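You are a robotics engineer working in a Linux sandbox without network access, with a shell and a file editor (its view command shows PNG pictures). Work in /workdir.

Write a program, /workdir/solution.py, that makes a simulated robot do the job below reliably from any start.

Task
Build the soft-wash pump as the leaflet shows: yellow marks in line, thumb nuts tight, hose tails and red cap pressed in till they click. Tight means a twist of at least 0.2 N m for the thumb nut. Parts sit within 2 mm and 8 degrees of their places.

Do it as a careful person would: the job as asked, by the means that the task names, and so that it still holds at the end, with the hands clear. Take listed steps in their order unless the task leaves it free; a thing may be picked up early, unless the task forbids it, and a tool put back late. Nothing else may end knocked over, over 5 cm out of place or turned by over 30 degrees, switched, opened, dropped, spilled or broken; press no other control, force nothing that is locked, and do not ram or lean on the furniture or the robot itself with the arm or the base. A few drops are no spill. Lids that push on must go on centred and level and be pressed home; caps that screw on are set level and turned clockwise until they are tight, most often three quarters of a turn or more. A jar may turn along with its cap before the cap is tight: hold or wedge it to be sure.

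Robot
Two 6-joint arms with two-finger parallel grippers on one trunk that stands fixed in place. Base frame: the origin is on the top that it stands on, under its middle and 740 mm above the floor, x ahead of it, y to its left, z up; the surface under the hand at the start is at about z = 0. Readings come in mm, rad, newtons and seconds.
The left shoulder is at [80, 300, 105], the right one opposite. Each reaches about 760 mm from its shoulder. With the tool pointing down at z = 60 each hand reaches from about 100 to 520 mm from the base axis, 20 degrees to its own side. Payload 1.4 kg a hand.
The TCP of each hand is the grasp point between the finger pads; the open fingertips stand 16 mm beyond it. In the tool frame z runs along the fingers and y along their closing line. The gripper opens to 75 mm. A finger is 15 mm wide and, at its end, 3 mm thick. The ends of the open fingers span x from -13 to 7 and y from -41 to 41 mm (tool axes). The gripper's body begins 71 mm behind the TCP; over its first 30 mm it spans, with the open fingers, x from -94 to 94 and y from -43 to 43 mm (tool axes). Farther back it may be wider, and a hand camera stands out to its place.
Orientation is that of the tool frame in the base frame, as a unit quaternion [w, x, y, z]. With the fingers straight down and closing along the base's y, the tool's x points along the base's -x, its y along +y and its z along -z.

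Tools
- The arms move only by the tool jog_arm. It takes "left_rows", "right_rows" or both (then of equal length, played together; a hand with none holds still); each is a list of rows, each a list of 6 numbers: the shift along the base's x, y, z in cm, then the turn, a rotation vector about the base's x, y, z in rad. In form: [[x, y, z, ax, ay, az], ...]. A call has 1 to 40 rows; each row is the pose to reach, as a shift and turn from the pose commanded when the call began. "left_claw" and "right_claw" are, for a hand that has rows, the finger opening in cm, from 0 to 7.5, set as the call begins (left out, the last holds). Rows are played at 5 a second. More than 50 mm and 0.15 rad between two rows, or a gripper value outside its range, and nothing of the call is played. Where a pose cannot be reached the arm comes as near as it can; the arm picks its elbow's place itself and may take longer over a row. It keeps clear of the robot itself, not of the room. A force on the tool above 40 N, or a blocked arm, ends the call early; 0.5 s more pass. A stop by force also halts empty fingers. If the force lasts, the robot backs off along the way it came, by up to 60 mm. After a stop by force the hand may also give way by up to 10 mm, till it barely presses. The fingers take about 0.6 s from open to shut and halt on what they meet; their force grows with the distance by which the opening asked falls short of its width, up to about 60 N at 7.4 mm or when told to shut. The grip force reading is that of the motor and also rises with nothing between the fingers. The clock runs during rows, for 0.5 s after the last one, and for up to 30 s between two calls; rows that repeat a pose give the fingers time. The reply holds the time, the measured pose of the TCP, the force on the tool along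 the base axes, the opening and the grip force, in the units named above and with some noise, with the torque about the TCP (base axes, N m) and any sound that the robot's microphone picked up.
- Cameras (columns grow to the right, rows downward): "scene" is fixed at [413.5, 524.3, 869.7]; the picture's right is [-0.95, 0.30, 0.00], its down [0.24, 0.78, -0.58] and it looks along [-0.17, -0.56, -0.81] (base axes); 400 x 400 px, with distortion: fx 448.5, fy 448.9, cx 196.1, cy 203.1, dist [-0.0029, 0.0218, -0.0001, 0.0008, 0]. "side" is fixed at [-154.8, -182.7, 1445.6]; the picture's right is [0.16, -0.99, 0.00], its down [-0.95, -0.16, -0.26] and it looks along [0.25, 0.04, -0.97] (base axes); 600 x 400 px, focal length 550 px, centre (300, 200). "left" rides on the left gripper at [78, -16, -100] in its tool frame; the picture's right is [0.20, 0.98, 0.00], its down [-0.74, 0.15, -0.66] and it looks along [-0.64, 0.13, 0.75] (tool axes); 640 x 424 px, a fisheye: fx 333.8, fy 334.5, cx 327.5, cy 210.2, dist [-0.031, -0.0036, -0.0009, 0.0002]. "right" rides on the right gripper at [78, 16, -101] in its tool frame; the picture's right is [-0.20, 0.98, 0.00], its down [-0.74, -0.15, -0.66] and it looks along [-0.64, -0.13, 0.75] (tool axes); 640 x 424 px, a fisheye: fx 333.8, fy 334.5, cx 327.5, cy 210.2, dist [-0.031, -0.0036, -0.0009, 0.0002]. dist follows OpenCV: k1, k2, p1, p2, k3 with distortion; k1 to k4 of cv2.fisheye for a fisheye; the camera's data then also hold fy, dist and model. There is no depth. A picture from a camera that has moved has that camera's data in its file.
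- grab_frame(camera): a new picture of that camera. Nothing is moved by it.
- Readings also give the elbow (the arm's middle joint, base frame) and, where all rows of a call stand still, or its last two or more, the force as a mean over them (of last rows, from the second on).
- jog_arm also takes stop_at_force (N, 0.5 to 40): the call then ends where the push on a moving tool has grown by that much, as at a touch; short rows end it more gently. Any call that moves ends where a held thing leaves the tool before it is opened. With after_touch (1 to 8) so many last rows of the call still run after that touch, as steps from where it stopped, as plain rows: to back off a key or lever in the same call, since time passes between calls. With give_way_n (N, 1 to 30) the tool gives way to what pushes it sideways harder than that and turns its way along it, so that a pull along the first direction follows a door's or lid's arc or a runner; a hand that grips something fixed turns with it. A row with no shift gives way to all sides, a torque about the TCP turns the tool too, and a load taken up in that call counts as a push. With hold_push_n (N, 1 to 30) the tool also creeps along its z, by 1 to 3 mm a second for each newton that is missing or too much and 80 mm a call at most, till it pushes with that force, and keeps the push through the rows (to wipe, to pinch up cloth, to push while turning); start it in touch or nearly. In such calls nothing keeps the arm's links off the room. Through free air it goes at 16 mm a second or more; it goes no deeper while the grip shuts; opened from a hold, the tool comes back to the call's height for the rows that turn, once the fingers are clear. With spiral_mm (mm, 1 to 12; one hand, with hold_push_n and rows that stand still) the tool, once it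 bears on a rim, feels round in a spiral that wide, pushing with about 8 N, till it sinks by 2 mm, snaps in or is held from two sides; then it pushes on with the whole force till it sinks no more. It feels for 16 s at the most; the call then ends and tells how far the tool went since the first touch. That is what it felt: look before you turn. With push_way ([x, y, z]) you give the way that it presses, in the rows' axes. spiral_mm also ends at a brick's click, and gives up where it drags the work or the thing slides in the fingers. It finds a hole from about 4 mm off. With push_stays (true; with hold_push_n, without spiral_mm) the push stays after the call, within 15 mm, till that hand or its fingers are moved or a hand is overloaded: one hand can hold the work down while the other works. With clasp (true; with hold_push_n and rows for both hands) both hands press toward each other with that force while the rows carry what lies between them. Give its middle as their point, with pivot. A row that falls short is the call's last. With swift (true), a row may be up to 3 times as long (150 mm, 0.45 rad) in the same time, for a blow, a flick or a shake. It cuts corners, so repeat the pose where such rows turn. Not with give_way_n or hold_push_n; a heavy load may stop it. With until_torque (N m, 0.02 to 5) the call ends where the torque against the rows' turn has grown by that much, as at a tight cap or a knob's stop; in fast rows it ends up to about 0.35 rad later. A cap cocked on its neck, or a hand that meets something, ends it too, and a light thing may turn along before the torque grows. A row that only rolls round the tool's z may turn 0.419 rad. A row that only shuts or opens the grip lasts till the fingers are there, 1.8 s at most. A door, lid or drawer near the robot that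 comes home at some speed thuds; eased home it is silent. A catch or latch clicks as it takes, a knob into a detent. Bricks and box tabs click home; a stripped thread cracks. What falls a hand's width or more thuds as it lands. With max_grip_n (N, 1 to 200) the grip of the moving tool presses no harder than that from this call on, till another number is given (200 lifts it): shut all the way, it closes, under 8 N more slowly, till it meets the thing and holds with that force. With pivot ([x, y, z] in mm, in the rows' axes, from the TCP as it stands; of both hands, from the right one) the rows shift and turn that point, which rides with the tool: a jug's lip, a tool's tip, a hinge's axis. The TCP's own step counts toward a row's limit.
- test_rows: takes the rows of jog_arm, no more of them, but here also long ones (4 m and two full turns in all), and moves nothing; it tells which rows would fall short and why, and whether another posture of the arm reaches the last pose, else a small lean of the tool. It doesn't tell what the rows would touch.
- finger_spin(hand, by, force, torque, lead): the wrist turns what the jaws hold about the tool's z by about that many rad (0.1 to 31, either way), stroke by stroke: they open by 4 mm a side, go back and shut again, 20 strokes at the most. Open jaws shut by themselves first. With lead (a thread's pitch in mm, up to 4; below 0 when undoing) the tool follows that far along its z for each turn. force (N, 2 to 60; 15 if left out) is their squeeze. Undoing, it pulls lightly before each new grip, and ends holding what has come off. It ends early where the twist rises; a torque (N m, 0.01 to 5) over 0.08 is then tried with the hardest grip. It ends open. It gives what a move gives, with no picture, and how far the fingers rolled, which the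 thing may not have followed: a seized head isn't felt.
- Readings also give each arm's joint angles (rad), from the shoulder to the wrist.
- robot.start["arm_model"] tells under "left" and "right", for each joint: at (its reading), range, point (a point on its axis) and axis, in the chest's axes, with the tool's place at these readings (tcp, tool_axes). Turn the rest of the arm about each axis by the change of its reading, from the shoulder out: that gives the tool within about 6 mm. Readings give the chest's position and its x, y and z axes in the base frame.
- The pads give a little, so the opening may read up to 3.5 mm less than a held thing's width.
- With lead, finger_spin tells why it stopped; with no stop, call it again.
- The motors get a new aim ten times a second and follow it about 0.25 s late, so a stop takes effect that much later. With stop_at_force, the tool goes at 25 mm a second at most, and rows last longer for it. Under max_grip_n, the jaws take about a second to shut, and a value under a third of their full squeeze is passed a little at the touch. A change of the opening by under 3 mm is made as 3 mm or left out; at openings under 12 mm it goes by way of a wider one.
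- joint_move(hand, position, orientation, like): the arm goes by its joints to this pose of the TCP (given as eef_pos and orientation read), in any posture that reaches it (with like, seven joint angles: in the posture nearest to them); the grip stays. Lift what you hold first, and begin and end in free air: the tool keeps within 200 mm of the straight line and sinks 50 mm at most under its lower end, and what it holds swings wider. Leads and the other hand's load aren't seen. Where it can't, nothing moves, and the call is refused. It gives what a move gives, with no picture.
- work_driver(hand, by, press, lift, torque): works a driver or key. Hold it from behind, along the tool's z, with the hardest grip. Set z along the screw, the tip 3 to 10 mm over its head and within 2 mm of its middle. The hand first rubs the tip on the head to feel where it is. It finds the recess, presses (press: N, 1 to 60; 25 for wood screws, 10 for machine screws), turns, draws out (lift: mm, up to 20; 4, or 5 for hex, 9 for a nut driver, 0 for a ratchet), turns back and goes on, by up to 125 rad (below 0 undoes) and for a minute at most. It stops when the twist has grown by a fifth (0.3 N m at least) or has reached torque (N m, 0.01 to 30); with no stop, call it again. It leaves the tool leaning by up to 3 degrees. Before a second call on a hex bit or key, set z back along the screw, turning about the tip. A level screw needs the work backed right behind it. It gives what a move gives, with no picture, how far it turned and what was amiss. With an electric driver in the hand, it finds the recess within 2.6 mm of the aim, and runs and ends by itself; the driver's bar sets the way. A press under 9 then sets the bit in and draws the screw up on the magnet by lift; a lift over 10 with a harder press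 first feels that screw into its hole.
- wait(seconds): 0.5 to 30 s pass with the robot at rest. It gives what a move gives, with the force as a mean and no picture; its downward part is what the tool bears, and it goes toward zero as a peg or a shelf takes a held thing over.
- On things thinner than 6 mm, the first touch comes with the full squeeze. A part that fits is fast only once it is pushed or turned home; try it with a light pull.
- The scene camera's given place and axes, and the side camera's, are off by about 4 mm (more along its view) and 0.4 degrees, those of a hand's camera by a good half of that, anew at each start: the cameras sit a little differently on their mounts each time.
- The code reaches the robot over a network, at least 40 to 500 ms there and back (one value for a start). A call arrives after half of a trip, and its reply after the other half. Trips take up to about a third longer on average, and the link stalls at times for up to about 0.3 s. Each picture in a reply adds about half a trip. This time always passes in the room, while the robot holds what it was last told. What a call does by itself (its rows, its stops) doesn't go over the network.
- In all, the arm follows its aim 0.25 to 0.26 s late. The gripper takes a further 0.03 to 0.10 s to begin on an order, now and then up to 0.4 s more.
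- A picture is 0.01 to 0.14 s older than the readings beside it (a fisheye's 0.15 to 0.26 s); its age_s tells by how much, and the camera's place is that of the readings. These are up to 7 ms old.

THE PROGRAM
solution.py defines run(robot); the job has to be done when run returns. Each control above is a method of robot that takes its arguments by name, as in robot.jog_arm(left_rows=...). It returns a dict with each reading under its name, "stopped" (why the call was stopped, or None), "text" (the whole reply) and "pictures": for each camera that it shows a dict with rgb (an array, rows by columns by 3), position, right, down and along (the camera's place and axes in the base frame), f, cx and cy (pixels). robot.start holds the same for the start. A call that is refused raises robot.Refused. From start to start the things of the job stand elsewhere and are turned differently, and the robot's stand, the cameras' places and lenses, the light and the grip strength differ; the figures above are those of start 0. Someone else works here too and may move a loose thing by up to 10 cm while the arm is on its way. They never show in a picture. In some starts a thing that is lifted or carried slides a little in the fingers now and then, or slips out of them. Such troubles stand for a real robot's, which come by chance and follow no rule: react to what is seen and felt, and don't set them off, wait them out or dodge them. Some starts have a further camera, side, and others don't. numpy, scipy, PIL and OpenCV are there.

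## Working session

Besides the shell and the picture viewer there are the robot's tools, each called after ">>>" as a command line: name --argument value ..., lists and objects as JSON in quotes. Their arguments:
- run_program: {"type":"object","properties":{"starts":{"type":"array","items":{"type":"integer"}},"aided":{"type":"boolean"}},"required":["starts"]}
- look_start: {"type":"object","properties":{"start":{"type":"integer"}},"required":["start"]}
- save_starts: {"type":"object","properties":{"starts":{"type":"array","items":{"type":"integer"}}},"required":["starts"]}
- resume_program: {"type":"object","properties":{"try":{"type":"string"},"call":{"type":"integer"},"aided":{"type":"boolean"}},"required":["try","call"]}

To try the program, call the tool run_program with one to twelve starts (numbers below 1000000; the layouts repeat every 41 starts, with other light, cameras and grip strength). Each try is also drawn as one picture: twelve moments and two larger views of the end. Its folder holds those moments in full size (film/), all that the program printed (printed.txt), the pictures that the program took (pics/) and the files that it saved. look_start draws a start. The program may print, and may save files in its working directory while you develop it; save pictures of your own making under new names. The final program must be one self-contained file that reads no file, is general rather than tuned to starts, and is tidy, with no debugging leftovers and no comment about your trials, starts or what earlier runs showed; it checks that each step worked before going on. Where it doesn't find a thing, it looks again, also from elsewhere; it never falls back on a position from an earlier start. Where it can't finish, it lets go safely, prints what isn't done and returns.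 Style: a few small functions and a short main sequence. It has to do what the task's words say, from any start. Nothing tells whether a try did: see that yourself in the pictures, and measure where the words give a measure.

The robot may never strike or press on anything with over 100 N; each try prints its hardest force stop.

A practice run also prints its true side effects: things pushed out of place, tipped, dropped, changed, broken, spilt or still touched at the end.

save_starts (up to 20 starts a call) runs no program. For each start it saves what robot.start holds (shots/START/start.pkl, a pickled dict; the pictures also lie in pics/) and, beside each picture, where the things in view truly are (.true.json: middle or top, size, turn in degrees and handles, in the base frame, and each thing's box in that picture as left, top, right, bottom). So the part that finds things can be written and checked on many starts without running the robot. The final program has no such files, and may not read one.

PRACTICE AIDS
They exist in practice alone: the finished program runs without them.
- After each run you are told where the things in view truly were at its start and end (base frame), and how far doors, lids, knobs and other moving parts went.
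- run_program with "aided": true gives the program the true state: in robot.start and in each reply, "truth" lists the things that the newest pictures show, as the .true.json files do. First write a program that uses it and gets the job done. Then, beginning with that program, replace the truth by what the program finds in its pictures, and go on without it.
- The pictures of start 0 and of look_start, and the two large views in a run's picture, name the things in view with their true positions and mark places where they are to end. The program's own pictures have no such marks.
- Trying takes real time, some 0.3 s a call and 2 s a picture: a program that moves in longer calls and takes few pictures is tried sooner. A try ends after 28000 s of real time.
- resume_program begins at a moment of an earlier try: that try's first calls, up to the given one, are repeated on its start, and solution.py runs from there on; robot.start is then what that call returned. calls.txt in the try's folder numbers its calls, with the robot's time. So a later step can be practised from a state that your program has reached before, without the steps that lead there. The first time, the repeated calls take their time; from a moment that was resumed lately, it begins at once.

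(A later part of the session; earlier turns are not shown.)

```bash
cd /workdir && cat src/l_grasps.py src/m_handling.py
```

```text
# ---------------------------------------------------------------- choosing grasps

# The band of a part that is gripped: its heights, its width and its distance from the axis.
Hold = namedtuple("Hold", "low high width aside", defaults=(0,))
HOLDS = {"housing": Hold(0, 20, 18, 43), "diaphragm": Hold(4, 16, 15.8), "plate": Hold(20, 30, 21.8),
         "cover": Hold(20, 36, 38), "bearing": Hold(0, 12, 32), "piston": Hold(6.8, 15.6, 17.8),
         "inlet": Hold(6, 16, 15.4), "outlet": Hold(6, 16, 15.4), "nut": Hold(20, 32, 25.6),
         "tail": Hold(10, 22, 16.5), "cap": Hold(0, 24, 31.6)}
Move = namedtuple("Move", "arm grasp hold stop")
SIDES = 36
AROUND = np.array([standing((0, 0, 0), yaw) for yaw in np.arange(SIDES) * 2 * np.pi / SIDES])
PICK_SLACK, RELEASE_SLACK, HOVER, NEVER = 14.0, 6.0, 40.0, 1e3


@functools.lru_cache(None)
def grasps_of(kind):
    """Tool poses in the part's axes, by style and by side, and how poor the hold of each style is."""
    hold, styles, costs = HOLDS[kind], [], []
    band = np.array([(x, 0, z) for x in (-2, 0, 2) for z in np.linspace(hold.low, hold.high, 21)])
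    slips = np.array([(0, 0, 0), (2.5, 0, 0), (-2.5, 0, 0), (0, 0, 3.5)])
    pitches = np.arange(-0.8, 0.85, 0.1) if kind in PLATES else np.arange(-2.75, 2.8, 0.125)
    for pitch, share, depth, aside in itertools.product(pitches, (0.35, 0.5, 0.7), (13, 11, 8, 4), {hold.aside, -hold.aside}):
        turn = rot((0, -pitch, 0)) @ TOOL_DOWN
        tool = pose(turn, (0, aside, hold.low + share * (hold.high - hold.low)) - turn @ (2.5 if depth > 9 else 0.5, 0, depth))
        x, _, z = np.moveaxis(apply(inv(tool), band) + slips[:, None], -1, 0)
        inside = (x < FINGER_EDGE) & (z < 16) & (z > -12) & (x > np.maximum(z - 19, -10))
        overlaps = (hold.high - hold.low) * inside.mean(1)
        if overlaps[0] > 4.5:
            styles.append(tool)
            costs.append(10 * np.exp(-overlaps / 4).mean() + 1.5 * abs(pitch) + 4 * max(0, pitch - 1.1))
    return AROUND @ np.array(styles)[:, None], np.array(costs)


def strain(scene, arm, tools, gaps, rise, bodies):
    """How near the arm comes to its limits and to things when it sinks to these poses, with the two finger gaps."""
    flat = tools.reshape(-1, 4, 4)
    cost = np.full(len(flat), NEVER)
    corners = np.r_[FINGER_BALLS[[0, 2, -1]] + (0, gaps[0] / 2, 0, 0), [(88, 18, -108, 21)]]
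    corners = np.r_[corners, corners * (1, -1, 1, 1)]
    good = np.flatnonzero((flat[:, 2, :3] @ corners[:, :3].T + flat[:, 2, 3:] - corners[:, 3]).min(1) > 0)
    paths = arm.solve(np.array([pose(None, UP * height) @ flat[good] for height in (0, 3, rise / 2, rise)]))
    room = np.minimum(arm.chain.room(paths), 1.35 - np.abs(paths[..., 4])).min(0)
    clear, home = np.where(room > 0.04, 99.0, -1), scene.other(arm).home
    for path, gap in zip(paths, gaps * 2):
        if (clear > 0.5).any():
            clear[clear > 0.5] = np.minimum(clear[clear > 0.5], scene.clearance(arm, path[clear > 0.5], gap, bodies, others=home))
    cost[good] = np.where(clear > 0.5, 8 * np.exp(-clear.clip(0) / 1.5) + 6 * np.exp(-room.clip(0) / 0.08)
                          + 0.4 * paths[0, :, 4] ** 2 + 0.1 * paths[0, :, 5] ** 2, NEVER)
    return cost.reshape(tools.shape[:-2])


def free_spots(scene, thing):
    """Places on the mat with room for the thing: one between the arms, one before each, then any."""
    spots = np.array([(x, y, 0.0) for x in range(90, 480, 15) for y in range(-540, 541, 15)])
    room = scene.gaps(spots + 5 * UP, 0.0, scene.bodies(thing), 200, floor=False) - thing.shape.radius
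    aims = [(220, 0, 0), (280, 250, 0), (280, -250, 0)]
    while True:
        aim = aims.pop(0) if aims else np.r_[scene.dice.uniform((120, -400), (450, 400)), 0]
        yield spots[np.argmax(4 * room.clip(None, 45) - 500 * (room < 15) - np.linalg.norm(spots - aim, axis=1))]


class Stop:
    """A pose in which a part can be left, that in which it then rests, and the cost of each grasp for both."""

    def __init__(self, release, rest, leave, take):
        self.release, self.rest, self.leave, self.take = release, rest, leave, take


def grasp_costs(scene, kind, frame, slacks, rise, bodies):
    tools, gaps = frame @ grasps_of(kind)[0], [HOLDS[kind].width + slack for slack in slacks]
    return np.array([strain(scene, arm, tools, gaps, rise, bodies) for arm in scene.arms])


def stops_at(scene, thing, spot):
    """The poses in which the thing could be put down at the spot, to be gripped anew."""
    shape, bodies = thing.shape, scene.bodies(thing)

    def costs(frame):
        return grasp_costs(scene, thing.kind, frame, [PICK_SLACK] * 2, HOVER, bodies)

    rest = standing(spot)
    if thing.kind in PLATES:
        cost = costs(rest)
        return [Stop(*[rest @ AROUND[k]] * 2, *[np.roll(cost, -k, 2)] * 2) for k in range(SIDES)]
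    stops = [Stop(rest, rest, *[costs(rest)] * 2)] if thing.kind != "tail" else []
    if lean(thing.frame) > 0.5:
        tilt = max(tilt for tilt in KINDS[thing.kind].rests if tilt < 2)
        for yaw in scene.dice.uniform(0, 2 * np.pi) + np.arange(6) * np.pi / 3:
            rest = shape.resting(tilt, yaw, spot)
            take = costs(rest)
            release = shape.resting(tilt + 0.33, yaw, spot) if lean(thing.frame) > 2.5 else rest
            stops.append(Stop(release, rest, take if release is rest else costs(release), take))
    return stops


def shunned(thing, grasps):
    """A cost for grasps that are like those that were tried in vain."""
    return sum(8 * np.exp(((grasps[..., :3, :3] * grasp[:3, :3]).sum((-2, -1)) - 3) / 0.15) for grasp in thing.tried)


def plan_move(scene, thing, seats, rise):
    """The move that takes the thing toward its seat, with the stop to leave it at if it can't go straight there."""
    kind, grasps, hold_costs = thing.kind, grasps_of(thing.kind)[0], grasps_of(thing.kind)[1][:, None]

    def link(take, leave):
        return take + hold_costs + (leave if kind in PLATES else leave.min(2, keepdims=True))

    start = grasp_costs(scene, kind, thing.frame, [PICK_SLACK] * 2, HOVER, scene.bodies())
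    goal = np.min([grasp_costs(scene, kind, seat, (RELEASE_SLACK, 0), rise, scene.bodies(thing)) for seat in seats], 0)
    best, stop, stops = link(start, goal), None, []
    for tries, spot in zip(range(7), free_spots(scene, thing)):
        if best.min() < 9 + 4 * tries or start.min() >= NEVER:
            break
        stops += stops_at(scene, thing, spot)
        to_go = np.array([link(each.take, goal).min() for each in stops])
        for near in [stops[k] for k in np.argsort(to_go)[:4]]:
            to_go = np.minimum(to_go, [link(each.take, near.leave).min() + 5 + to_go[stops.index(near)] for each in stops])
        for each, rest in zip(stops, to_go):
            costs = link(start, each.leave) + 5 + rest
            if costs.min() < best.min():
                best, stop = costs, each
    for _ in range(60):
        arm, style, side = np.unravel_index((best + shunned(thing, grasps)).argmin(), best.shape)
        if best[arm, style, side] >= NEVER:
            break
        if scene.arms[arm].may_reach(thing.frame @ grasps[style, side]):
            note(None, 'cost', best[arm, style, side], start[arm, style, side], np.arctan2(-grasps[style, side][2, 0], -grasps[style, side][2, 2]))
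            return Move(scene.arms[arm], grasps[style, side], HOLDS[kind], stop)
        thing.tried.append(grasps[style, side])
        best[arm, style, side] = NEVER
    return None


def plan_rescue(scene, thing):
    """A move that only gets a small part out of a tight place, gripped askew by any of its steps or by its ends."""
    def tools(values):
        yaw, roll, pitch, height, depth = values.reshape(5, -1)
        frames = np.tile(np.eye(4), (len(yaw), 1, 1))
        frames[:, :3, :3] = spins(2, yaw) @ spins(0, roll) @ spins(1, pitch) @ TOOL_DOWN
        frames[:, :3, 3] = apply(thing.frame, np.outer(height, UP)) - frames[:, :3, 2] * depth[:, None] - 2.5 * frames[:, :3, 0]
        return frames

    def cost(values, arm, hold):
        frames = tools(values)
        paths = arm.solve(np.concatenate([pose(None, UP * height) @ frames for height in (0, 15, HOVER)]))
        clear = scene.clearance(arm, paths, hold.width + PICK_SLACK, others=scene.other(arm).home)
        clear = np.minimum(clear, 40 * arm.chain.room(paths) - 1).reshape(3, -1).min(0)
        skew = np.arcsin(np.abs(frames[:, :3, 1] @ thing.frame[:3, 2])) - LEVEL * (hold.width == thing.shape.height)
        return 4 * skew ** 2 + 4 * values[1] ** 2 - clear.clip(None, 3.5) + shunned(thing, inv(thing.frame) @ frames) / 4

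    half, options = thing.shape.height / 2, []
    holds = [Hold(low, high, 2 * radius) for _, _, low, high, radius in thing.shape.solids]
    for arm, hold in itertools.product(scene.arms, holds + [Hold(half - 4, half + 4, 2 * half)]):
        bounds = [(-np.pi, np.pi), (-0.5, 0.5), (-1.1, 1.1), (hold.low + 3, hold.high - 3), (8, 13)]
        best = differential_evolution(cost, bounds, (arm, hold), "randtobest1bin", 30, 20, polish=False, vectorized=True,
                                      updating="deferred", seed=scene.dice)
        note(None, 'RESCUE', arm.name, hold.width, best.fun, best.x)
        options.append((best.fun, Move(arm, inv(thing.frame) @ tools(best.x)[0], hold, None)))
    least, move = min(options, key=lambda option: option[0])
    return move if least < 2 else None


# ---------------------------------------------------------------- picking up and putting down

def lose(scene, thing, place):
    """Forgets where the thing is, so that it will be looked for."""
    scene.loose = [other for other in scene.loose if other is not thing]
    scene.last_seen = place
    return Trouble(f"the {thing.kind} is not where it was")


def inspect(scene, shot, thing):
    """Makes sure, in a picture from close by, that the thing is there and lies as was thought."""
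    shots, others = thing.close_ups + [shot], scene.bodies(thing)
    read_unexplained(scene, shots, thing)
    start = search_edges(shot, thing.body, thing.frame, 25, others)[0]
    near = fit_edges([shot], thing.body, start, RESTING, others=others, guess=thing.frame).frame
    near = shifted(thing.frame, near[:3, 3] - thing.frame[:3, 3])
    if thing.kind in PLATES:
        found = turn_plate(shots, thing.kind, near, others)
        near = min(found.frame @ turns_of(thing.kind), key=lambda frame: np.linalg.norm(between(thing.frame, frame)[3:]))
    else:
        found = small_part(scene, shots, KINDS[thing.kind].hue, thing.middle, others, Thing(thing.kind, near))
        near = aligned(pose(thing.frame[:3, :3], found.frame[:3, 3]), found.frame[:3, 2])
    turn = np.linalg.norm(between(thing.frame, near)[3:])
    note(shot, 'INSPECT', thing.kind, found.kind, found.middle - thing.middle, 57.3 * turn, found.edges, found.fill, draw=[(found.body, found.frame, others)])
    if found.edges < 0.35 or fill(shot, found.kind, found.frame) < 0.45 * KINDS[found.kind].share:
        raise lose(scene, thing, thing.middle)
    if found.kind != thing.kind or turn > 0.22 or np.linalg.norm(found.middle - thing.middle) > 18:
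        found.close_ups = shots[-2:]
        scene.loose[scene.loose.index(thing)] = found
        raise Trouble(f"the {thing.kind} lies otherwise than was thought")
    thing.frame = near


def locate(scene, shots, thing, reach):
    """Fits a resting thing anew in pictures from close by, the last of which is new."""
    views, others = [shot.close_up() for shot in shots], scene.bodies(thing)
    start = search_edges(views[-1], thing.body, thing.frame, reach, others)[0]
    fit = fit_edges(views, thing.body, start, RESTING, others=others, guess=thing.frame)
    note(shots[-1], 'locate', thing.kind, between(thing.frame, fit.frame) * DEG, fit, draw=[(thing.body, fit.frame, others)])
    if fit.share < 0.3:
        raise lose(scene, thing, thing.middle)
    thing.frame = fit.frame


def pick(scene, thing, move):
    arm, grasp, hold, _ = move
    thing.tried.append(grasp)
    take_turn(scene, arm, hold.width + PICK_SLACK)
    shots = [look_from(scene, arm, arm.solve(shifted(thing.frame @ grasp, UP * HOVER)))]
    inspect(scene, shots[0], thing)
    locate(scene, shots, thing, 8)
    arm.glide(shifted(thing.frame @ grasp, UP * 12))
    arm.settle(0.015, 8)
    shots.append(look(scene, arm))
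    locate(scene, shots, thing, 8)
    arm.reach(thing.frame @ grasp)
    shots.append(look(scene, arm))
    locate(scene, shots, thing, 4)
    found = inv(arm.tool()) @ thing.frame
    arm.grip(0)
    note(None, 'gap', arm.gap, hold.width, arm.reply[arm.name + '_gripper_force'])
    if not -4.5 < arm.gap - hold.width < 2.5:
        arm.grip(hold.width + PICK_SLACK)
        arm.glide(shifted(arm.tool(), UP * HOVER))
        thing.close_ups = []
        raise Trouble(f"the {thing.kind} was missed")
    arm.held = Thing(thing.kind, squeezed(found, grasp, hold))
    arm.held.width = hold.width
    scene.loose.remove(thing)
    arm.glide(shifted(arm.tool(arm.aim), UP * HOVER), 12, 0)
    refit_held(scene, look(scene, arm), 1.0)


def squeezed(frame, grasp, hold):
    """A part's frame in the tool's axes once the closing fingers have centred it and turned it square."""
    band = pose(None, UP * (hold.low + hold.high) / 2)
    frame = aligned(frame @ band, unit(frame[:3, 2] * ((0, 1, 0) if abs(frame[1, 2]) > 0.85 else (1, 0, 1))))
    frame[1, 3] = (inv(grasp) @ band)[1, 3]
    return frame @ inv(band)


def check_grip(scene, arm):
    if arm.gap < arm.held.width - 5:
        thing, arm.held = arm.held, None
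        raise lose(scene, thing, arm.tool()[:3, 3])


def refit_held(scene, shot, sideways=0.2):
    """Measures where the part sits in the fingers, between which it can slide and tilt."""
    arm, held = shot.arm, shot.arm.held
    check_grip(scene, arm)
    view, tool = shot.close_up(), arm.tool(shot.angles)
    others, guess = scene.pump() if held.kind not in PLATES else [], tool @ held.frame
    axes, turn = np.kron(np.eye(2), tool[:3, :3]), 0.04 if held.kind in PLATES else 0.015
    prior = axes @ np.diag(np.array([0.5, sideways, 0.5, turn, turn, turn]) ** -2) @ axes.T
    starts = [guess, search_edges(view, held.body, guess, 16, others)[0]]
    starts += [guess @ standing((0, 0, 0), yaw) for yaw in (-0.2, -0.1, 0.1, 0.2) if held.kind in PLATES]
    fits = [fit_edges([view], held.body, start, prior, (4, 3, 2, 2), others, guess) for start in starts]
    fit = max(fits, key=lambda fit: fit.share + (fit is fits[0]) * (0.03 if held.kind in PLATES else 0.1))
    note(shot, 'held', between(held.frame, inv(tool) @ fit.frame) * DEG, *fits, draw=[(held.body, fit.frame, others)])
    held.frame = inv(tool) @ fit.frame


def let_go(scene, arm, rise):
    arm.grip(arm.held.width + RELEASE_SLACK + 1)
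    arm.held = None
    arm.glide(shifted(arm.tool(arm.aim), UP * rise), 10)


def best_tool(scene, arm, frames, rise):
    """The tool pose that brings the held part to one of the frames most easily, or None."""
    tools = frames @ inv(arm.held.frame)
    costs = strain(scene, arm, tools, [arm.held.width + RELEASE_SLACK, arm.gap], rise, scene.bodies())
    if costs.min() < NEVER: note(None, 'best tool', costs.min())
    return tools[costs.argmin()] if costs.min() < NEVER else None


def other_stops(scene, thing):
    """Any stops at which the thing can rest, on free spots."""
    for spot in itertools.islice(free_spots(scene, thing), 8):
        for tilt in KINDS[thing.kind].rests:
            for yaw in np.arange(12 if thing.kind in PLATES or 0 < tilt < FLIPPED else 1) * np.pi / 6:
                yield Stop(*[thing.shape.resting(tilt, yaw, spot)] * 2, None, None)


def put_down(scene, arm, *planned):
    """Leaves the held part at the planned stop, or else at any other."""
    kind = arm.held.kind
    for stop in itertools.chain(planned, other_stops(scene, arm.held)):
        tool = best_tool(scene, arm, stop.release @ (AROUND[:1] if kind in PLATES else AROUND), HOVER)
        if tool is not None:
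            break
    else:
        raise Trouble(f"no place was found to put the {kind} down")
    park(scene, scene.other(arm))
    travel(scene, arm, arm.solve(shifted(tool, UP * HOVER)))
    check_grip(scene, arm)
    arm.glide(shifted(tool, UP * 8))
    arm.settle(0.015, 8)
    arm.glide(shifted(tool, -UP), 3)
    let_go(scene, arm, HOVER)
    scene.loose.append(Thing(kind, stop.rest))
```

```bash
cd /workdir && cat src/n_seating.py src/o_nuts.py src/p_pressing.py
```

```text
# ---------------------------------------------------------------- seeing a part and its seat

PUMP_SPREAD = np.array([3, 3, 3, 0.012, 0.012, 0.012])
HELD_SPREAD = np.array([2, 2, 2, 0.025, 0.025, 0.025])


def hands_in(scene, shot):
    """The held part and the other arm, which may hide things in a shot that was just taken."""
    return [(arm.held.shape, arm.tool() @ arm.held.frame) for arm in scene.arms if arm.held] + scene.other(shot.arm).body()


def sight_pump(scene, shot):
    """The pose of the pump in a picture from close by; if that shows too little of it, where it was before."""
    others = hands_in(scene, shot)
    start = search_edges(shot, scene.built, scene.motor.frame, 12, others)[0]
    fit = fit_edges([shot], scene.built, start, PUMP_SPREAD, (5, 4, 3, 2, 2), others, scene.motor.frame)
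    note(shot, 'pump', between(scene.motor.frame, fit.frame) * DEG, fit, draw=[(scene.built, fit.frame, others)])
    return fit if fit.share > 0.45 else Fit(scene.motor.frame, np.zeros((6, 6)), 0.0, 0)


def sight_held(scene, arm, shot, pump, offset):
    """How far a picture shows the held part from the offset that it should have from the pump, and the weight of that."""
    guess, shape = pump.frame @ offset, arm.held.shape
    view, others = shot.close_up() if shot.arm is arm else shot, [(body, pump.frame @ at) for body, at in scene.built]
    if shot.arm is not arm:
        others += [(body, guess @ inv(arm.tool() @ arm.held.frame) @ frame) for body, frame in arm.body()]
    found = pose(guess[:3, :3], search_edges(view, arm.held.body, guess, 12, others)[0][:3, 3])
    stayed, slid = (fit_edges([view], arm.held.body, start, HELD_SPREAD / 2, (4, 3, 2, 2), others) for start in (guess, found))
    fit = slid if slid.share > stayed.share + 0.05 else stayed
    note(shot, 'part', between(guess, fit.frame) * DEG, stayed, slid, draw=[(arm.held.body, fit.frame, others)])
    lever, size = np.eye(6), np.hypot(shape.radius, shape.height / 2)
    lever[:3, 3:] = np.cross(np.eye(3), guess[:3, 3] - pump.frame[:3, 3]).T
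    depth = np.r_[guess[:3, 3] - shot.frame[:3, 3], 0, 0, 0] * 0.3 / size
    doubt = (np.linalg.inv(fit.information + np.diag((5 * HELD_SPREAD) ** -2.0)) + np.outer(depth, depth)
             + lever @ np.linalg.inv(pump.information + np.diag(PUMP_SPREAD ** -2.0)) @ lever.T
             + np.diag([0.3] * 3 + [0.4 / size] * 3) ** 2)
    return between(guess, fit.frame), np.linalg.inv(doubt) * (fit.share > 0.45 and fit.count > 12)


def sight_seat(scene, arm, seat, shots):
    """The tool pose that seats the held part, and where the part is from its seat, by the holder's picture and others."""
    check_grip(scene, arm)
    pumps = [sight_pump(scene, shot) for shot in shots]
    part, target = arm.tool() @ arm.held.frame, pumps[0].frame @ seat.frame
    seen = [sight_held(scene, arm, shot, pump, inv(pumps[0].frame) @ part) for shot, pump in zip(shots, pumps)]
    step = np.linalg.solve(sum(weight for _, weight in seen) + np.diag(HELD_SPREAD ** -2.0), sum(w @ miss for miss, w in seen))
    arm.held.frame = inv(arm.tool()) @ twisted(part, step)
    offset = inv(target) @ twisted(part, step)
    note(shots[0], 'OFFSET', seat.kind, offset[:3, 3] - UP * seat.lead, rotvec(offset[:3, :3]) * 57.3, 'step', step * DEG, arm.force)
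    yaw = heading(aligned(offset, UP)[:3, 0])
    yaw = np.round(yaw / THIRD) * THIRD if seat.kind in PLATES else yaw
    return target @ standing((0, 0, 0), yaw) @ inv(arm.held.frame), offset[:3, 3]


def post_watcher(scene, arm, tools):
    """Brings the other hand's camera to see the held part across the holder's view; gives the arms that now see it."""
    watcher, part = scene.other(arm), arm.tool() @ arm.held.frame
    first, others = unit(part[:3, 3] - (arm.tool() @ arm.lens())[:3, 3]), scene.pump() + scene.uprights() + arm.body()

    def merit(angles):
        eye = (watcher.tool(angles) @ watcher.lens())[:3, 3]
        points = apply(part, arm.held.shape.edges(apply(inv(part), eye))[0])
        seen = ~(hidden(eye, points, [(arm.held.shape, part)], 0.35) | hidden(eye, points, others, -2.5))
        return seen.mean() * (np.cross(first, unit(part[:3, 3] - eye)) ** 2).sum() / np.linalg.norm(part[:3, 3] - eye) ** 0.7

    watcher.grip(0, rows=1)
    postures = view_postures(scene, watcher, part[:3, 3], (170, 290), (0.15, 1.0), 15000, 400)
    for tool in tools:
        if len(postures):
            postures = postures[scene.clearance(watcher, postures, 0, others=arm.solve(tool)) > 15]
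    note(None, 'WATCH', len(postures), np.array(sorted(map(merit, postures))[::-1][:3]) * 1000)
    for angles in sorted(postures, key=merit, reverse=True)[:3]:
        with contextlib.suppress(Trouble):
            travel(scene, watcher, angles)
            watcher.settle(0.015, 6)
            return [arm, watcher]
    park(scene, watcher)
    return [arm]


def height_in_shot(scene, shot, seat):
    """How high the part last built stands over its seat, or None if the shot does not show it there."""
    pump, body = sight_pump(scene, shot), [(SHAPES[seat.kind], ALONE)]
    target, others = pump.frame @ seat.frame, [(shape, pump.frame @ at) for shape, at in scene.built[:-1]] + hands_in(scene, shot)
    if pump.share > 0.55:
        scene.motor.sightings.append(Sighting(shot, pump))
    fits = [fit_edges([shot], body, shifted(target, UP * height), [0.4, 0.4, 3, 0.02, 0.02, 0.02], (3, 2, 2), others)
            for height in (0, 3, 6, 10)]
    fit = max(fits, key=lambda fit: fit.share * (fit.count > 20))
    note(shot, 'SEATED', seat.kind, *['%.1f/%.2f' % ((inv(target) @ fit.frame)[2, 3], fit.share) for fit in fits], fit.count, draw=[(body, fit.frame, others)])
    return (inv(target) @ fit.frame)[2, 3] if fit.share > 0.55 and fit.count > 20 else None


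def height_over_seat(scene, arms, seat, most):
    """The least such height in pictures from where the hands are and then from elsewhere, till one is at most so much.

    A part that is not in its seat at all has to be looked for.
    """
    heights = []
    for arm, elsewhere in [(arm, False) for arm in arms] + [(arms[0], True)] * 3:
        postures = view_postures(scene, arm, apply(scene.motor.frame @ seat.frame, UP * 10), (150, 230), (0.5, 1.1)) if elsewhere else []
        if len(postures):
            take_turn(scene, arm)
        height = height_in_shot(scene, look_from(scene, arm, postures[0]) if len(postures) else look(scene, arm), seat)
        heights += [] if height is None else [height]
        if height is not None and height <= most:
            break
    if not heights:
        scene.built.pop()
        raise lose(scene, Thing(seat.kind, seat.frame), scene.motor.middle)
    return min(heights)


# ---------------------------------------------------------------- seating a part

def peck(arm, rim, spots, depth):
    """Dabs the part onto the rim of its guide, each time a little elsewhere; tells whether it sank that deep."""
    drift = np.zeros(3)
    for aside in spots:
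        heights = (2, 3, 3, 3, 2.5, 2, 1, 0, -1.5, -3, -4.5, -6, -6, -6)
        path = arm.solve(np.array([shifted(rim, aside - drift + UP * height) for height in heights]))
        arm.play([*(path + arm.tremor(np.r_[0, 0.018, 0.015, 0.012, [0.009] * 10])), path[-1]])
        miss = arm.tool()[:3, 3] - rim[:3, 3]
        note(None, 'peck', miss, aside, arm.force)
        if miss[2] < -depth:
            return True
        drift += 0.4 * (miss - aside).clip(-2, 2) * (1, 1, 0)
    return False


def sink(arm, tool, shake, beyond=5.0):
    """Lowers the tool by short steps to beyond the pose, for as long as it follows."""
    for _ in range(12):
        height = arm.tool()[2, 3] - tool[2, 3]
        arm.glide(shifted(tool, UP * max(height - 12, -beyond)), 3, shake)
        if height - 12 < -beyond or arm.tool()[2, 3] - tool[2, 3] > height - 2:
            return


def hover(scene, arm, seat, tool, eyes):
    """Holds the part just over its guide, and gives the tool pose that seats it."""
    arm.glide(shifted(tool, UP * (seat.lead + 5)))
    arm.settle()
    return sight_seat(scene, arm, seat, [look(scene, each) for each in eyes])[0]


def ease_home(scene, arm, seat, tool, eyes):
    """Lowers a part that has met its guide, shaking it if it sticks; tells whether the pictures show it nearly home."""
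    for shake in (0.008, 0.018, 0.026):
        sink(arm, tool, shake)
        tool, offset = sight_seat(scene, arm, seat, [look(scene, each) for each in eyes])
        if np.hypot(*offset[:2]) > 3 or not -3 < offset[2] < seat.lead - 0.5:
            return False
        if offset[2] < min(seat.slide + 4, 0.55 * seat.lead):
            return True
        arm.glide(shifted(tool, UP * (offset[2] + min(2, seat.lead - offset[2] - 1))), 3, shake)
    return False


def insert(scene, arm, seat):
    """Brings the held part over its seat and lowers it into or onto its guide.

    Gives the arms whose cameras see it, and the tool pose at which it is home.
    """
    rise = rise_over(seat)
    tool = best_tool(scene, arm, release_frames(scene, seat), rise)
    if tool is None:
        raise Trouble(f"the {seat.kind} sits badly in the fingers")
    shot = look_from(scene, arm, arm.solve(shifted(tool, UP * rise)))
    refit_held(scene, shot)
    tool = sight_seat(scene, arm, seat, [shot])[0]
    arm.glide(shifted(tool, UP * (seat.lead + 5)))
    checkpoint(scene, 'hover%d' % len(scene.built))
    eyes = post_watcher(scene, arm, [tool, shifted(tool, UP * (rise + 10))])
    for pecks in (2, 5, 8, 12):
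        tool = hover(scene, arm, seat, tool, eyes)
        turn = scene.dice.uniform(0, 2 * np.pi)
        spots = [polar(0.6 * np.sqrt(k), turn + 2.4 * k) for k in range(pecks)]
        if peck(arm, shifted(tool, UP * seat.lead), spots, min(2.5, 0.55 * seat.lead)) and ease_home(scene, arm, seat, tool, eyes):
            return eyes, tool
    hover(scene, arm, seat, tool, eyes)
    raise Trouble(f"the {seat.kind} did not go in")


def fetch(scene, seat):
    """Picks up a part for the seat, by way of stops on the mat if its first grasp won't do; gives the arm."""
    for _ in range(6):
        thing = seek(scene, seat.kind)
        move = plan_move(scene, thing, release_frames(scene, seat)[:3 if seat.kind in PLATES else 1], rise_over(seat))
        rescue = plan_rescue(scene, thing) if move is None and seat.kind not in PLATES else None
        if move is None and rescue is None:
            lose(scene, thing, thing.middle)
            raise Trouble(f"no grasp was found for the {seat.kind}")
        note(None, 'PLAN', seat.kind, (move or rescue).arm.name, thing.middle, move and move.stop and move.stop.rest[:3, 3])
        pick(scene, thing, move or rescue)
        if rescue:
            put_down(scene, rescue.arm)
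        elif move.stop:
            put_down(scene, move.arm, move.stop)
        else:
            return move.arm
    raise Trouble(f"the {seat.kind} could not be gripped the right way up")


def take_back(scene, arm, seat, held, tool):
    """Grips a part that is stuck in its guide as it was gripped before, and draws it out."""
    take_turn(scene, arm, held.width + RELEASE_SLACK + 1)
    travel(scene, arm, arm.solve(shifted(tool, UP * rise_over(seat))))
    arm.settle()
    arm.reach(tool)
    arm.grip(0)
    arm.held = held
    scene.built.pop()
    arm.glide(shifted(tool, UP * rise_over(seat)), 4)


def mount(scene, seat):
    """Fetches a part and leaves it in its seat."""
    arm = fetch(scene, seat)
    most = 1.8 + (seat.slide if seat.kind in LEDGES else 0)
    for _ in range(3):
        for each in scene.arms:
            each.clicks = 0
        eyes, tool = insert(scene, arm, seat)
        held = arm.held
        let_go(scene, arm, rise_over(seat) + 5)
        scene.built.append((held.shape, seat.frame))
        height = height_over_seat(scene, eyes[::-1], seat, most)
        if height <= most:
            return calibrate(scene)
        note(None, 'NOT SEATED', height)
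        take_back(scene, arm, seat, held, shifted(tool, UP * height))
    raise Trouble(f"the {seat.kind} does not go down")


# ---------------------------------------------------------------- screwing the nuts down

NUT_PITCH, NUT_TRAVEL = 1.0, 6.0
FREE_TWIST = 0.12  # the most that the joints' friction shows while the nut runs free, in N m


def clockwise_run(costs):
    """The sides, in clockwise order, of the longest run on which the hand is well free."""
    free = np.r_[False, np.tile(costs[::-1] < 3, 2), False]
    runs = np.flatnonzero(np.diff(free)).reshape(-1, 2)
    first, end = max(runs, key=np.diff, default=(0, 0))
    return (SIDES - 1 - np.arange(first, min(end, first + SIDES))) % SIDES


def plan_strokes(scene, nut):
    """The arm, and the grasps through which it turns the nut farthest in one stroke."""
    grasps, hold_costs = grasps_of("nut")
    costs = grasp_costs(scene, "nut", nut, [PICK_SLACK] * 2, 25, scene.bodies())
    options = [(arm, grasps[style], clockwise_run(cost), hold_costs[style])
               for arm, styles in zip(scene.arms, costs) for style, cost in enumerate(styles)]
    arm, sides, run, _ = max(options, key=lambda option: len(option[2]) - 1.5 * option[3])
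    if len(run) < 4:
        raise Trouble("the hands have no room to turn the nut")
    return arm, sides[run]


def stroke(arm, nut, grasps):
    """Grips the nut, turns it clockwise, opens and swings back; gives the twist at the end of the turn, or None."""
    path = arm.solve(nut @ grasps)
    path = np.vstack([path[0]] + [arm.stretch(a, b) for a, b in zip(path[:-1:2], path[2::2])])
    turned_all = arm.play([path[0]] * 4 + [*path, path[-1], path[-1]], **{arm.name + "_claw": 0})
    twist, gap = arm.reply[arm.name + "_moment"][2], arm.gap
    note(None, 'stroke', len(path), twist, gap, arm.force)
    arm.play([arm.aim] * 4 + [*path[::-1], path[0]], **{arm.name + "_claw": (HOLDS["nut"].width + PICK_SLACK) / 10})
    return twist if turned_all and abs(gap - HOLDS["nut"].width) < 4 else None


def tighten(scene, seat):
    """Screws down the nut that stands on its stud, till it resists so much that the fingers slide on it."""
    home = seat._replace(frame=shifted(seat.frame, -UP * NUT_TRAVEL))
    arm, grasps = plan_strokes(scene, scene.motor.frame @ home.frame)
    grasps = grasps[:(len(grasps) - 1) // 2 * 2 + 1]
    note(None, 'strokes', arm.name, len(grasps), np.arctan2(-grasps[0][2, 0], -grasps[0][2, 2]), grasps[0][:3, 3])
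    take_turn(scene, arm, HOLDS["nut"].width + PICK_SLACK)
    shot = look_from(scene, arm, arm.solve(shifted(scene.motor.frame @ seat.frame @ grasps[0], UP * 25)))
    nut = sight_pump(scene, shot).frame @ seat.frame
    arm.glide(nut @ grasps[0])
    arm.settle()
    twists, tight = [], False
    for sunk in np.arange(0, 1.5 * NUT_TRAVEL, NUT_PITCH * (len(grasps) - 1) / SIDES):
        twists.append(stroke(arm, shifted(nut, -UP * min(NUT_TRAVEL, sunk)), grasps))
        if twists[-1] is None:
            break
        tight = len(twists) > 2 and min(twists[-3:]) > min(np.median(twists), FREE_TWIST) + 0.1
        if tight:
            break
    if tight: probe_torque(arm, shifted(nut, -UP * NUT_TRAVEL), grasps, (0.3, 0.42, 0.55)[scene.done % 3])
    arm.glide(shifted(arm.tool(arm.aim), UP * 30))
    scene.built[-1] = (SHAPES["nut"], home.frame)
    if height_over_seat(scene, [arm], home, 1.5) > 1.5 or not tight:
        raise Trouble("the nut did not get tight")


# ---------------------------------------------------------------- pressing the cap and the hose tails home

# The height of the face that the fingertips bear on, and the width of what they hold above it.
Ledge = namedtuple("Ledge", "height width")
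LEDGES = {"cap": Ledge(24.0, 0.0), "tail": Ledge(22.0, 11.4)}
HARDEST_PUSH = 34.0


def plan_press(scene, kind, frame):
    """The arm, and its tool's pose in the part's axes, that bear down on the part with the least strain."""
    ledge, point = LEDGES[kind], frame[:3, 3] + UP * LEDGES[kind].height
    turns = [rot((0, -pitch, 0)) @ TOOL_DOWN for pitch in np.arange(-0.8, 0.85, 0.1)]
    tips = [min((turn @ (x, 0, FINGER[0, 0]) for x in (FINGER[0, 1], FINGER_EDGE)), key=lambda tip: tip[2]) for turn in turns]
    poses = (AROUND @ np.array([pose(turn, UP * (ledge.height + 2) - tip) for turn, tip in zip(turns, tips)])[:, None])
    options = []
    for arm in scene.arms:
        costs = strain(scene, arm, frame @ poses, [ledge.width + 10] * 2, 25, scene.bodies())
        for at, cost in zip(poses[costs < NEVER], costs[costs < NEVER]):
            angles = arm.solve(frame @ at)
            bend = arm.bend(angles, apply(inv(frame @ at), point), -UP * HARDEST_PUSH)
            if arm.chain.room(angles + bend) > 0:
                options.append((cost + 20 * np.linalg.norm(bend), arm, at))
    if not options:
        raise Trouble(f"the hands have no room to press the {kind}")
    note(None, 'press plan', min(options, key=lambda option: option[0])[0], len(options))
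    return min(options, key=lambda option: option[0])[1:]


def bear_down(arm, tool, point):
    """Pushes straight down at a point of the tool, harder and harder till there is a click; then eases off."""
    for force in np.linspace(4, HARDEST_PUSH, 11):
        sunk = tool[2, 3] - arm.tool()[2, 3]
        angles = arm.solve(shifted(tool, -UP * sunk))
        aim = angles + arm.bend(angles, point, -UP * force)
        if arm.clicks or sunk > 12 or not arm.play([*arm.stretch(arm.aim, aim), *(aim + arm.tremor([0.006] * 3)), aim, aim]):
            break
        note(None, 'press', force, between(tool, arm.tool()) * DEG, arm.force, arm.gap)
    arm.play([*arm.stretch(arm.aim, arm.angles, 0.5), arm.angles])


def press_home(scene, seat):
    """Presses the part that stands in its seat till it clicks."""
    if any(arm.clicks for arm in scene.arms):
        return
    ledge, start = LEDGES[seat.kind], shifted(seat.frame, UP * seat.slide)
    arm, at = plan_press(scene, seat.kind, scene.motor.frame @ start)
    note(None, 'PRESS', arm.name, np.arctan2(-at[2, 0], -at[2, 2]))
    take_turn(scene, arm, ledge.width + 10)
    shot = look_from(scene, arm, arm.solve(shifted(scene.motor.frame @ start @ at, UP * 25)))
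    tool = sight_pump(scene, shot).frame @ start @ at
    arm.glide(shifted(tool, 4 * UP), 4)
    arm.settle(0.012, 8)
    tool = sight_pump(scene, look(scene, arm)).frame @ start @ at
    arm.reach(tool)
    arm.grip(0)
    bear_down(arm, tool, apply(inv(at), UP * ledge.height))
    arm.grip(ledge.width + 10)
    arm.glide(shifted(tool, UP * 25))
    if height_over_seat(scene, [arm], seat, 1.5) > 1.5 or not arm.clicks:
        raise Trouble(f"the {seat.kind} did not click")
```

```bash
cd /workdir && cat src/i_colour.py src/j_identify.py
```

```text
# ---------------------------------------------------------------- hues

# Logarithms of red to green and of blue to green, less those of the mat.
TINTS = [("mat", 0, 0), ("mat", -0.05, -0.05), ("grey", 0.22, 0.2), ("grey", 0.24, 0.08), ("green", -0.36, -0.28),
         ("blue", -0.12, 0.5), ("brass", 0.3, -0.26), ("brass", 0.15, -0.38), ("orange", 0.8, -0.42), ("red", 0.72, 0.1)]
HUES = {name: k for k, name in enumerate(["mat", "tray", "red", "orange", "brass", "green", "blue", "grey"])}
UNKNOWN = -1


def read_hues(scene, shot):
    """Gives each pixel its hue. Pixels on the furniture or on the robot get none, but for parts in front of them."""
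    rows, columns = shot.masked.shape
    pixels = np.stack(np.meshgrid(np.arange(1.5, columns, 4), np.arange(1.5, rows, 4)), -1)
    eye, flat = shot.frame[:3, 3], pixels.reshape(-1, 2)
    ground, rays = shot.on_level(flat, 0), shot.rays(flat)

    def spread(mask):
        return cv2.resize(mask.reshape(pixels.shape[:2]).astype(np.float32), (columns, rows)) > 0.3

    blind = hidden(eye, ground, scene.uprights() + scene.pump(), -4) | (MAT.distance(apply(inv(scene.ground()), ground)) > 0)
    for arm in scene.arms:
        centres, radii = arm.balls(shot.angles if arm is shot.arm else shot.others, 75)
        keep = slice(-4, None) if arm is shot.arm else radii > 7
        away = centres[keep] - eye
        blind |= (rays @ away.T > np.sqrt(np.maximum((away ** 2).sum(1) - (radii[keep] + 5) ** 2, 0))).any(1)
    blind = spread(blind) | shot.masked
    blind[np.hypot(*(np.moveaxis(np.mgrid[:rows, :columns][::-1], 0, -1) - shot.centre).T).T > 0.97 * shot.focal[0]] = True
    stand = spread(hidden(eye, ground, [(STAND, scene.ground())], -4))
    trays = spread(hidden(eye, ground, scene.trays(), -4))
    logs = np.log(shot.rgb + 4)
    mat = ~(blind | stand | trays | spread(hidden(eye, ground, scene.bodies(), -4)))
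    if mat.sum() > 8000:
        shot.arm.mat_colour = np.median(logs[mat][::7], 0)
    logs -= shot.arm.mat_colour
    red, blue = logs[..., 0] - logs[..., 1], logs[..., 2] - logs[..., 1]
    nearest = np.argmin([(red - a) ** 2 + (blue - b) ** 2 for _, a, b in TINTS], 0)
    hues = np.array([HUES[name] for name, _, _ in TINTS])[nearest]
    shot.tints = hues.copy()
    light = logs.mean(2)
    size = int(13 * max(1, 260 / eye[2]))
    around = cv2.morphologyEx(cv2.morphologyEx(light, cv2.MORPH_CLOSE, np.ones((size,) * 2)), cv2.MORPH_OPEN, np.ones((3 * size,) * 2))
    dull = light < np.maximum(around, np.median(light[trays & ~blind]) if (trays & ~blind).any() else -FAR) + 0.25
    hues[(trays & dull & (hues == HUES["grey"])) | (stand & np.isin(hues, (HUES["grey"], HUES["blue"])))] = HUES["tray"]
    hues[blind] = UNKNOWN
    shot.hues = hues


class TopView:
    """The share of each hue over a square of the bench, as the shots show it."""

    CELL = 3.0

    def __init__(self, shots, middle, reach, height=12.0, tints=False):
        steps = np.arange(-reach, reach + 1, self.CELL)
        self.places = np.stack(np.meshgrid(steps + middle[0], steps + middle[1], [height], indexing="ij"), -1)[:, :, 0]
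        self.votes = np.zeros((len(HUES),) + self.places.shape[:2], np.float32)
        flat = self.places.reshape(-1, 3)
        for shot in shots:
            pixels = shot.project(flat).reshape(self.places.shape[:2] + (2,)).astype(np.float32)
            labels = (shot.tints if tints else shot.hues).astype(np.float32)
            labels[shot.masked] = UNKNOWN
            hues = cv2.remap(labels, pixels, None, cv2.INTER_NEAREST, borderValue=UNKNOWN)
            away = shot.frame[:3, 3] - self.places
            weight = np.clip((unit(away)[..., 2] - 0.42) * 4, 0, 1) * (np.linalg.norm(away, axis=2) < 640)
            self.votes += (hues == np.arange(len(HUES))[:, None, None]) * weight
        self.seen = self.votes.sum(0) - 0.6 * self.votes[HUES["tray"]]

    def share(self, hue, outer, inner=-1.0):
        """The share of the hue on a ring about each cell."""
        steps = np.arange(-int(outer / self.CELL), int(outer / self.CELL) + 1) * self.CELL
        radius = np.hypot(*np.meshgrid(steps, steps))
        band = ((radius <= outer) & (radius > inner)).astype(np.float32)
        part, whole = (cv2.filter2D(cells, -1, band / band.sum()) for cells in (self.votes[HUES[hue]], self.seen))
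        return part / np.maximum(whole, 0.5)

    def near(self, place, radius):
        return np.linalg.norm(self.places[..., :2] - place[:2], axis=2) < radius

    def peak(self, scores):
        best = np.unravel_index(scores.argmax(), scores.shape)
        return self.places[best], scores[best]


def find_leaflet(scene, shots):
    """Fits the leaflet's lower edge and corners to where the mat ends."""
    view = TopView(shots, apply(scene.ground(), (200, 0, 0)), 360, height=0.0, tints=True)
    mat = cv2.blur(np.minimum(view.votes[HUES["mat"]] / np.maximum(0.4 * view.seen, 0.3), 1), (3, 3))
    along, back = np.linspace(-200, 200, 21), np.linspace(6, 40, 5)
    inner = np.array([(7, y, 0) for y in along] + [(x, y, 0) for x in back for y in (-203, 203)])
    outer = np.array([(-7, y, 0) for y in along] + [(x, y, 0) for x in back for y in (-217, 217)])

    def score(frames):
        cells = [(np.einsum("nij,kj->nki", frames[:, :2, :3], points) + frames[:, None, :2, 3] - view.places[0, 0, :2])
                 / view.CELL for points in (outer, inner)]
        return np.subtract(*(cv2.remap(mat, c[..., ::-1].astype(np.float32), None, cv2.INTER_LINEAR).mean(1) for c in cells))

    shifts = np.array([standing((x, y, 0)) for x in range(100, 230, 3) for y in range(-99, 100, 3)])
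    frames = [shifts @ standing((0, 0, 0), yaw) for yaw in np.arange(-0.12, 0.121, 0.01)]
    scores = np.array([score(scene.ground() @ some) for some in frames])
    best = np.unravel_index(scores.argmax(), scores.shape)
    scene.leaflet = frames[best[0]][best[1]] if scores[best] > 0.4 else None
    return scores[best]


# ---------------------------------------------------------------- telling the parts and their poses

RESTING = [6, 6, 2.5, 0.02, 0.02, 0.3]
ALONE = np.eye(4)


def silhouette(shot, shape, frame):
    """The corner and the mask of the patch of a picture that the body covers."""
    circle = np.array([polar(1, a) for a in np.linspace(0, 2 * np.pi, 16, endpoint=False)])
    rims = np.array([[(x, y, z) + r * circle for z in (low, high)] for x, y, low, high, r in shape.solids])
    pixels = shot.project(apply(frame, rims.reshape(-1, 3))).reshape(len(rims), -1, 2)
    corner = np.floor(pixels.min((0, 1))).astype(int) - 3
    mask = np.zeros(np.ceil(pixels.max((0, 1)) - corner + 4).astype(int)[::-1], np.uint8)
    for points in pixels:
        cv2.fillConvexPoly(mask, cv2.convexHull(((points - corner) * 8).round().astype(np.int32)), 1, shift=3)
    return corner, mask


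def patch(image, corner, size, outside=0):
    return cv2.warpAffine(image, np.c_[np.eye(2), -corner], tuple(int(n) for n in size), flags=cv2.INTER_NEAREST,
                          borderValue=outside)


def evidence(shot, hue):
    """For each pixel, how much it speaks for a part of this hue."""
    worth = np.full(len(HUES) + 1, 0.2, np.float32)
    worth[[HUES[hue], HUES["mat"], HUES["tray"], UNKNOWN]] = 1, -1, -0.4, 0
    return worth[shot.hues]


def explain(shots, thing):
    """Takes the pixels that a known thing covers out of the shots' hues."""
    for shot in shots:
        corner, mask = silhouette(shot, thing.shape, thing.frame)
        shot.hues[patch(cv2.dilate(mask, np.ones((7, 7))), -corner, shot.hues.shape[::-1]) > 0] = UNKNOWN


def slide_over(shots, proofs, shape, frame, reach):
    """The frame shifted over the bench to where the body covers most of its hue, and that area."""
    steps = np.arange(-reach, reach + 0.1, 1.5)
    shifts = np.stack(np.meshgrid(steps, steps, [0.0]), -1)[:, :, 0]
    middle, total = apply(frame, UP * shape.height / 2), 0
    for shot, proof in zip(shots, proofs):
        corner, mask = silhouette(shot, shape, frame)
        moves = (shot.project(middle + shifts.reshape(-1, 3)) - shot.project(middle)).reshape(shifts.shape[:2] + (2,))
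        pad = int(np.abs(moves).max()) + 2
        areas = cv2.matchTemplate(patch(proof, corner - pad, np.array(mask.shape[::-1]) + 2 * pad), mask.astype(np.float32),
                                  cv2.TM_CCORR)
        pixel = np.linalg.norm(middle - shot.frame[:3, 3]) / shot.focal[0]
        total = total + cv2.remap(cv2.dilate(areas, np.ones((3, 3))) + areas, (moves + pad).astype(np.float32), None,
                                  cv2.INTER_LINEAR) * pixel ** 2 / 2
    return shifted(frame, shifts[np.unravel_index(total.argmax(), total.shape)]), total.max() / len(shots)


def fill(shot, kind, frame):
    """The share of the body's known pixels that have its hue."""
    corner, mask = silhouette(shot, COLOURED[kind], frame)
    inside = patch(shot.hues.astype(np.float32), corner, mask.shape[::-1], UNKNOWN)[mask > 0]
    return (inside == HUES[KINDS[kind].hue]).sum() / max((inside != UNKNOWN).sum(), 0.3 * len(inside))


def fit_resting(shots, kind, frame, others=()):
    """Fits the body in each shot alone, as their poses differ a little; gives the fits and their mean frame."""
    bodies = [(SHAPES[kind], ALONE)]
    fits = []
    for shot in shots:
        start = search_edges(shot, bodies, frame, 5, others, 1)[0]
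        fits.append(fit_edges([shot], bodies, start, RESTING, (4, 3, 2, 2), others, frame))
    weights = np.array([(fit.share ** 2 * fit.count + 1e-6) / np.linalg.norm(frame[:3, 3] - shot.frame[:3, 3]) ** 2
                        for shot, fit in zip(shots, fits)])
    step = np.average([between(frame, fit.frame) for fit in fits], 0, weights)
    return fits, twisted(frame, step * (1, 1, 0, 0, 0, 1))


def best_shots(shots, place, count=3):
    """The nearest shots that have the place in plain view."""
    def plain(shot):
        pixels = shot.project(place + np.r_[np.eye(3), -np.eye(3)] * 6)
        return shot.shows(pixels).all() and (shot.hues[tuple(pixels.round().astype(int).T[::-1])] != UNKNOWN).sum() > 3

    good = filter(plain, shots)
    return sorted(good, key=lambda shot: np.linalg.norm(shot.frame[:3, 3] - place))[:count]


def rest_poses(scene, kind, place):
    """For each way in which the part can rest at the place, its poses. In the rack it may stand in a hole."""
    shape = SHAPES[kind]
    for level in sorted({scene.level(place + polar(12, angle)) for angle in range(6)}):
        for tilt in KINDS[kind].rests:
            yaws = np.arange(16) * np.pi / 8 if 0 < tilt < FLIPPED else [0]
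            yield [shape.resting(tilt, yaw, np.r_[place[:2], level]) for yaw in yaws]
        if level == RACK_TOP and len(shape.solids) > 1:
            yield [shape.resting(0, 0, np.r_[place[:2], level - min(shape.solids[0, 3], 11)])]


def judged(shots, kind, frame, others):
    """The part fitted near the frame, with how well it explains the edges and hues of the shots."""
    fits, frame = fit_resting(shots, kind, frame, others)
    thing = Thing(kind, frame)
    thing.edges = np.mean([fit.share for fit in fits])
    thing.fill = np.mean([fill(shot, kind, fit.frame) for shot, fit in zip(shots, fits)])
    thing.merit = thing.edges - max(0, abs(thing.fill - KINDS[kind].share) - 0.15)
    return thing


def small_part(scene, shots, hue, place, others, expected=None):
    """Of the small parts of this hue, in all their resting poses, the one that is likeliest at the place."""
    proofs, guesses = [evidence(shot, hue) for shot in shots], []
    for kind in (kind for kind in KINDS if KINDS[kind].hue == hue and kind not in PLATES):
        for rank, frames in enumerate(rest_poses(scene, kind, place)):
            slid = sorted((slide_over(shots, proofs, COLOURED[kind], frame, 15) for frame in frames), key=lambda pair: -pair[1])
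            guesses += [(judged(shots, kind, frame, others), area, 0.08 * (rank == 0)) for frame, area in slid[:4]]
    if expected is not None:
        thing = judged(shots, expected.kind, expected.frame, others)
        usual = abs(lean(thing.frame) - KINDS[thing.kind].rests[0]) < 0.1
        guesses.append((thing, slide_over(shots, proofs, COLOURED[thing.kind], thing.frame, 3)[1], 0.08 * usual + 0.02))
    most = max(100, *(area for _, area, _ in guesses))
    note(None, 'guesses', *['%s %.0f e%.2f f%.2f a%.0f =%.2f;' % (g.kind, 57.3 * lean(g.frame), g.edges, g.fill, a, g.merit + b + 0.8 * a / most) for g, a, b in sorted(guesses, key=lambda g: -g[0].merit - g[2] - 0.8 * g[1] / most)[:3]])
    return max(guesses, key=lambda guess: guess[0].merit + 0.8 * guess[1] / most + guess[2])[0]


def turn_plate(shots, kind, frame, others):
    """The plate near the frame, turned so that its holes and bosses lie on those of the shots."""
    yaws = np.arange(0, 2 * np.pi if kind == "cover" else THIRD, np.pi / 45)
    scores = np.zeros(len(yaws))
    for shot, fit in zip(shots, fit_resting(shots, kind, frame, others)[0]):
        for k, yaw in enumerate(yaws):
            _, pixels, normals = shot.outline([(SHAPES[kind], fit.frame @ standing((0, 0, 0), yaw))], others)
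            if len(pixels):
                offsets, strengths = shot.nearest_edges(pixels, normals, 2)
                scores[k] += np.mean(strengths / (strengths + 4) * np.exp(-offsets ** 2 / 2))
    return judged(shots, kind, frame @ standing((0, 0, 0), yaws[scores.argmax()]), others)


def plate_place(shots, kind, middle, reach):
    """Where the top view looks most like this plate, and how much."""
    view, hue = TopView(shots, middle, reach, SHAPES[kind].solids[0, 3]), KINDS[kind].hue
    inside = view.share("mat", 15) if kind == "housing" else view.share(hue, 34)
    return view.peak(view.share(hue, 50, 37) * inside.clip(None, 0.7) / 0.7)


def hue_peaks(shots, middle, reach):
    """The places in the top view where a small part's hue gathers, with that hue."""
    view = TopView(shots, middle, reach)
    for hue in ("red", "brass", "green", "blue", "grey"):
        scores = view.share(hue, 16 if hue == "red" else 7)
        for _ in range(16):
            place, score = view.peak(scores)
            if score < (0.22 if hue == "red" else 0.35):
                break
            scores[view.near(place, 14)] = 0
            if TopView(shots, place, 6).votes[HUES[hue]].mean() > 0.15 or hue == "red":
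                yield hue, place


def read_unexplained(scene, shots, skip=None):
    """Gives the shots the hues of all that is not known."""
    for shot in shots:
        read_hues(scene, shot.placed())
    for thing in scene.loose:
        if thing is not skip:
            explain(shots, thing)


def take_stock(scene, shots, middle=(300, 0), reach=690):
    """Adds the parts that the shots show within reach of the middle and that are not known yet."""
    def accept(thing):
        plain = thing.edges > 0.42 and thing.fill > 0.6 * KINDS[thing.kind].share
        if plain and thing.middle[0] > 30 and not scene.crowds(thing):
            note(None, 'FOUND', thing.kind, thing.middle, 57.3 * lean(thing.frame), thing.edges, thing.fill)
            scene.loose.append(thing)
            explain(shots, thing)

    read_unexplained(scene, shots)
    for kind in PLATES:
        if not any(shape is SHAPES[kind] for shape, _ in scene.bodies()):
            place, score = plate_place(shots, kind, middle, reach)
            near = best_shots(shots, place)
            if score > 0.6 and near:
                proofs = [evidence(shot, KINDS[kind].hue) for shot in near]
                frame = slide_over(near, proofs, SHAPES[kind], standing(place * (1, 1, 0)), 15)[0]
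                accept(turn_plate(near, kind, frame, scene.bodies()))
    for hue, place in hue_peaks(shots, middle, reach):
        if best_shots(shots, place):
            accept(small_part(scene, best_shots(shots, place), hue, place, scene.bodies()))
```

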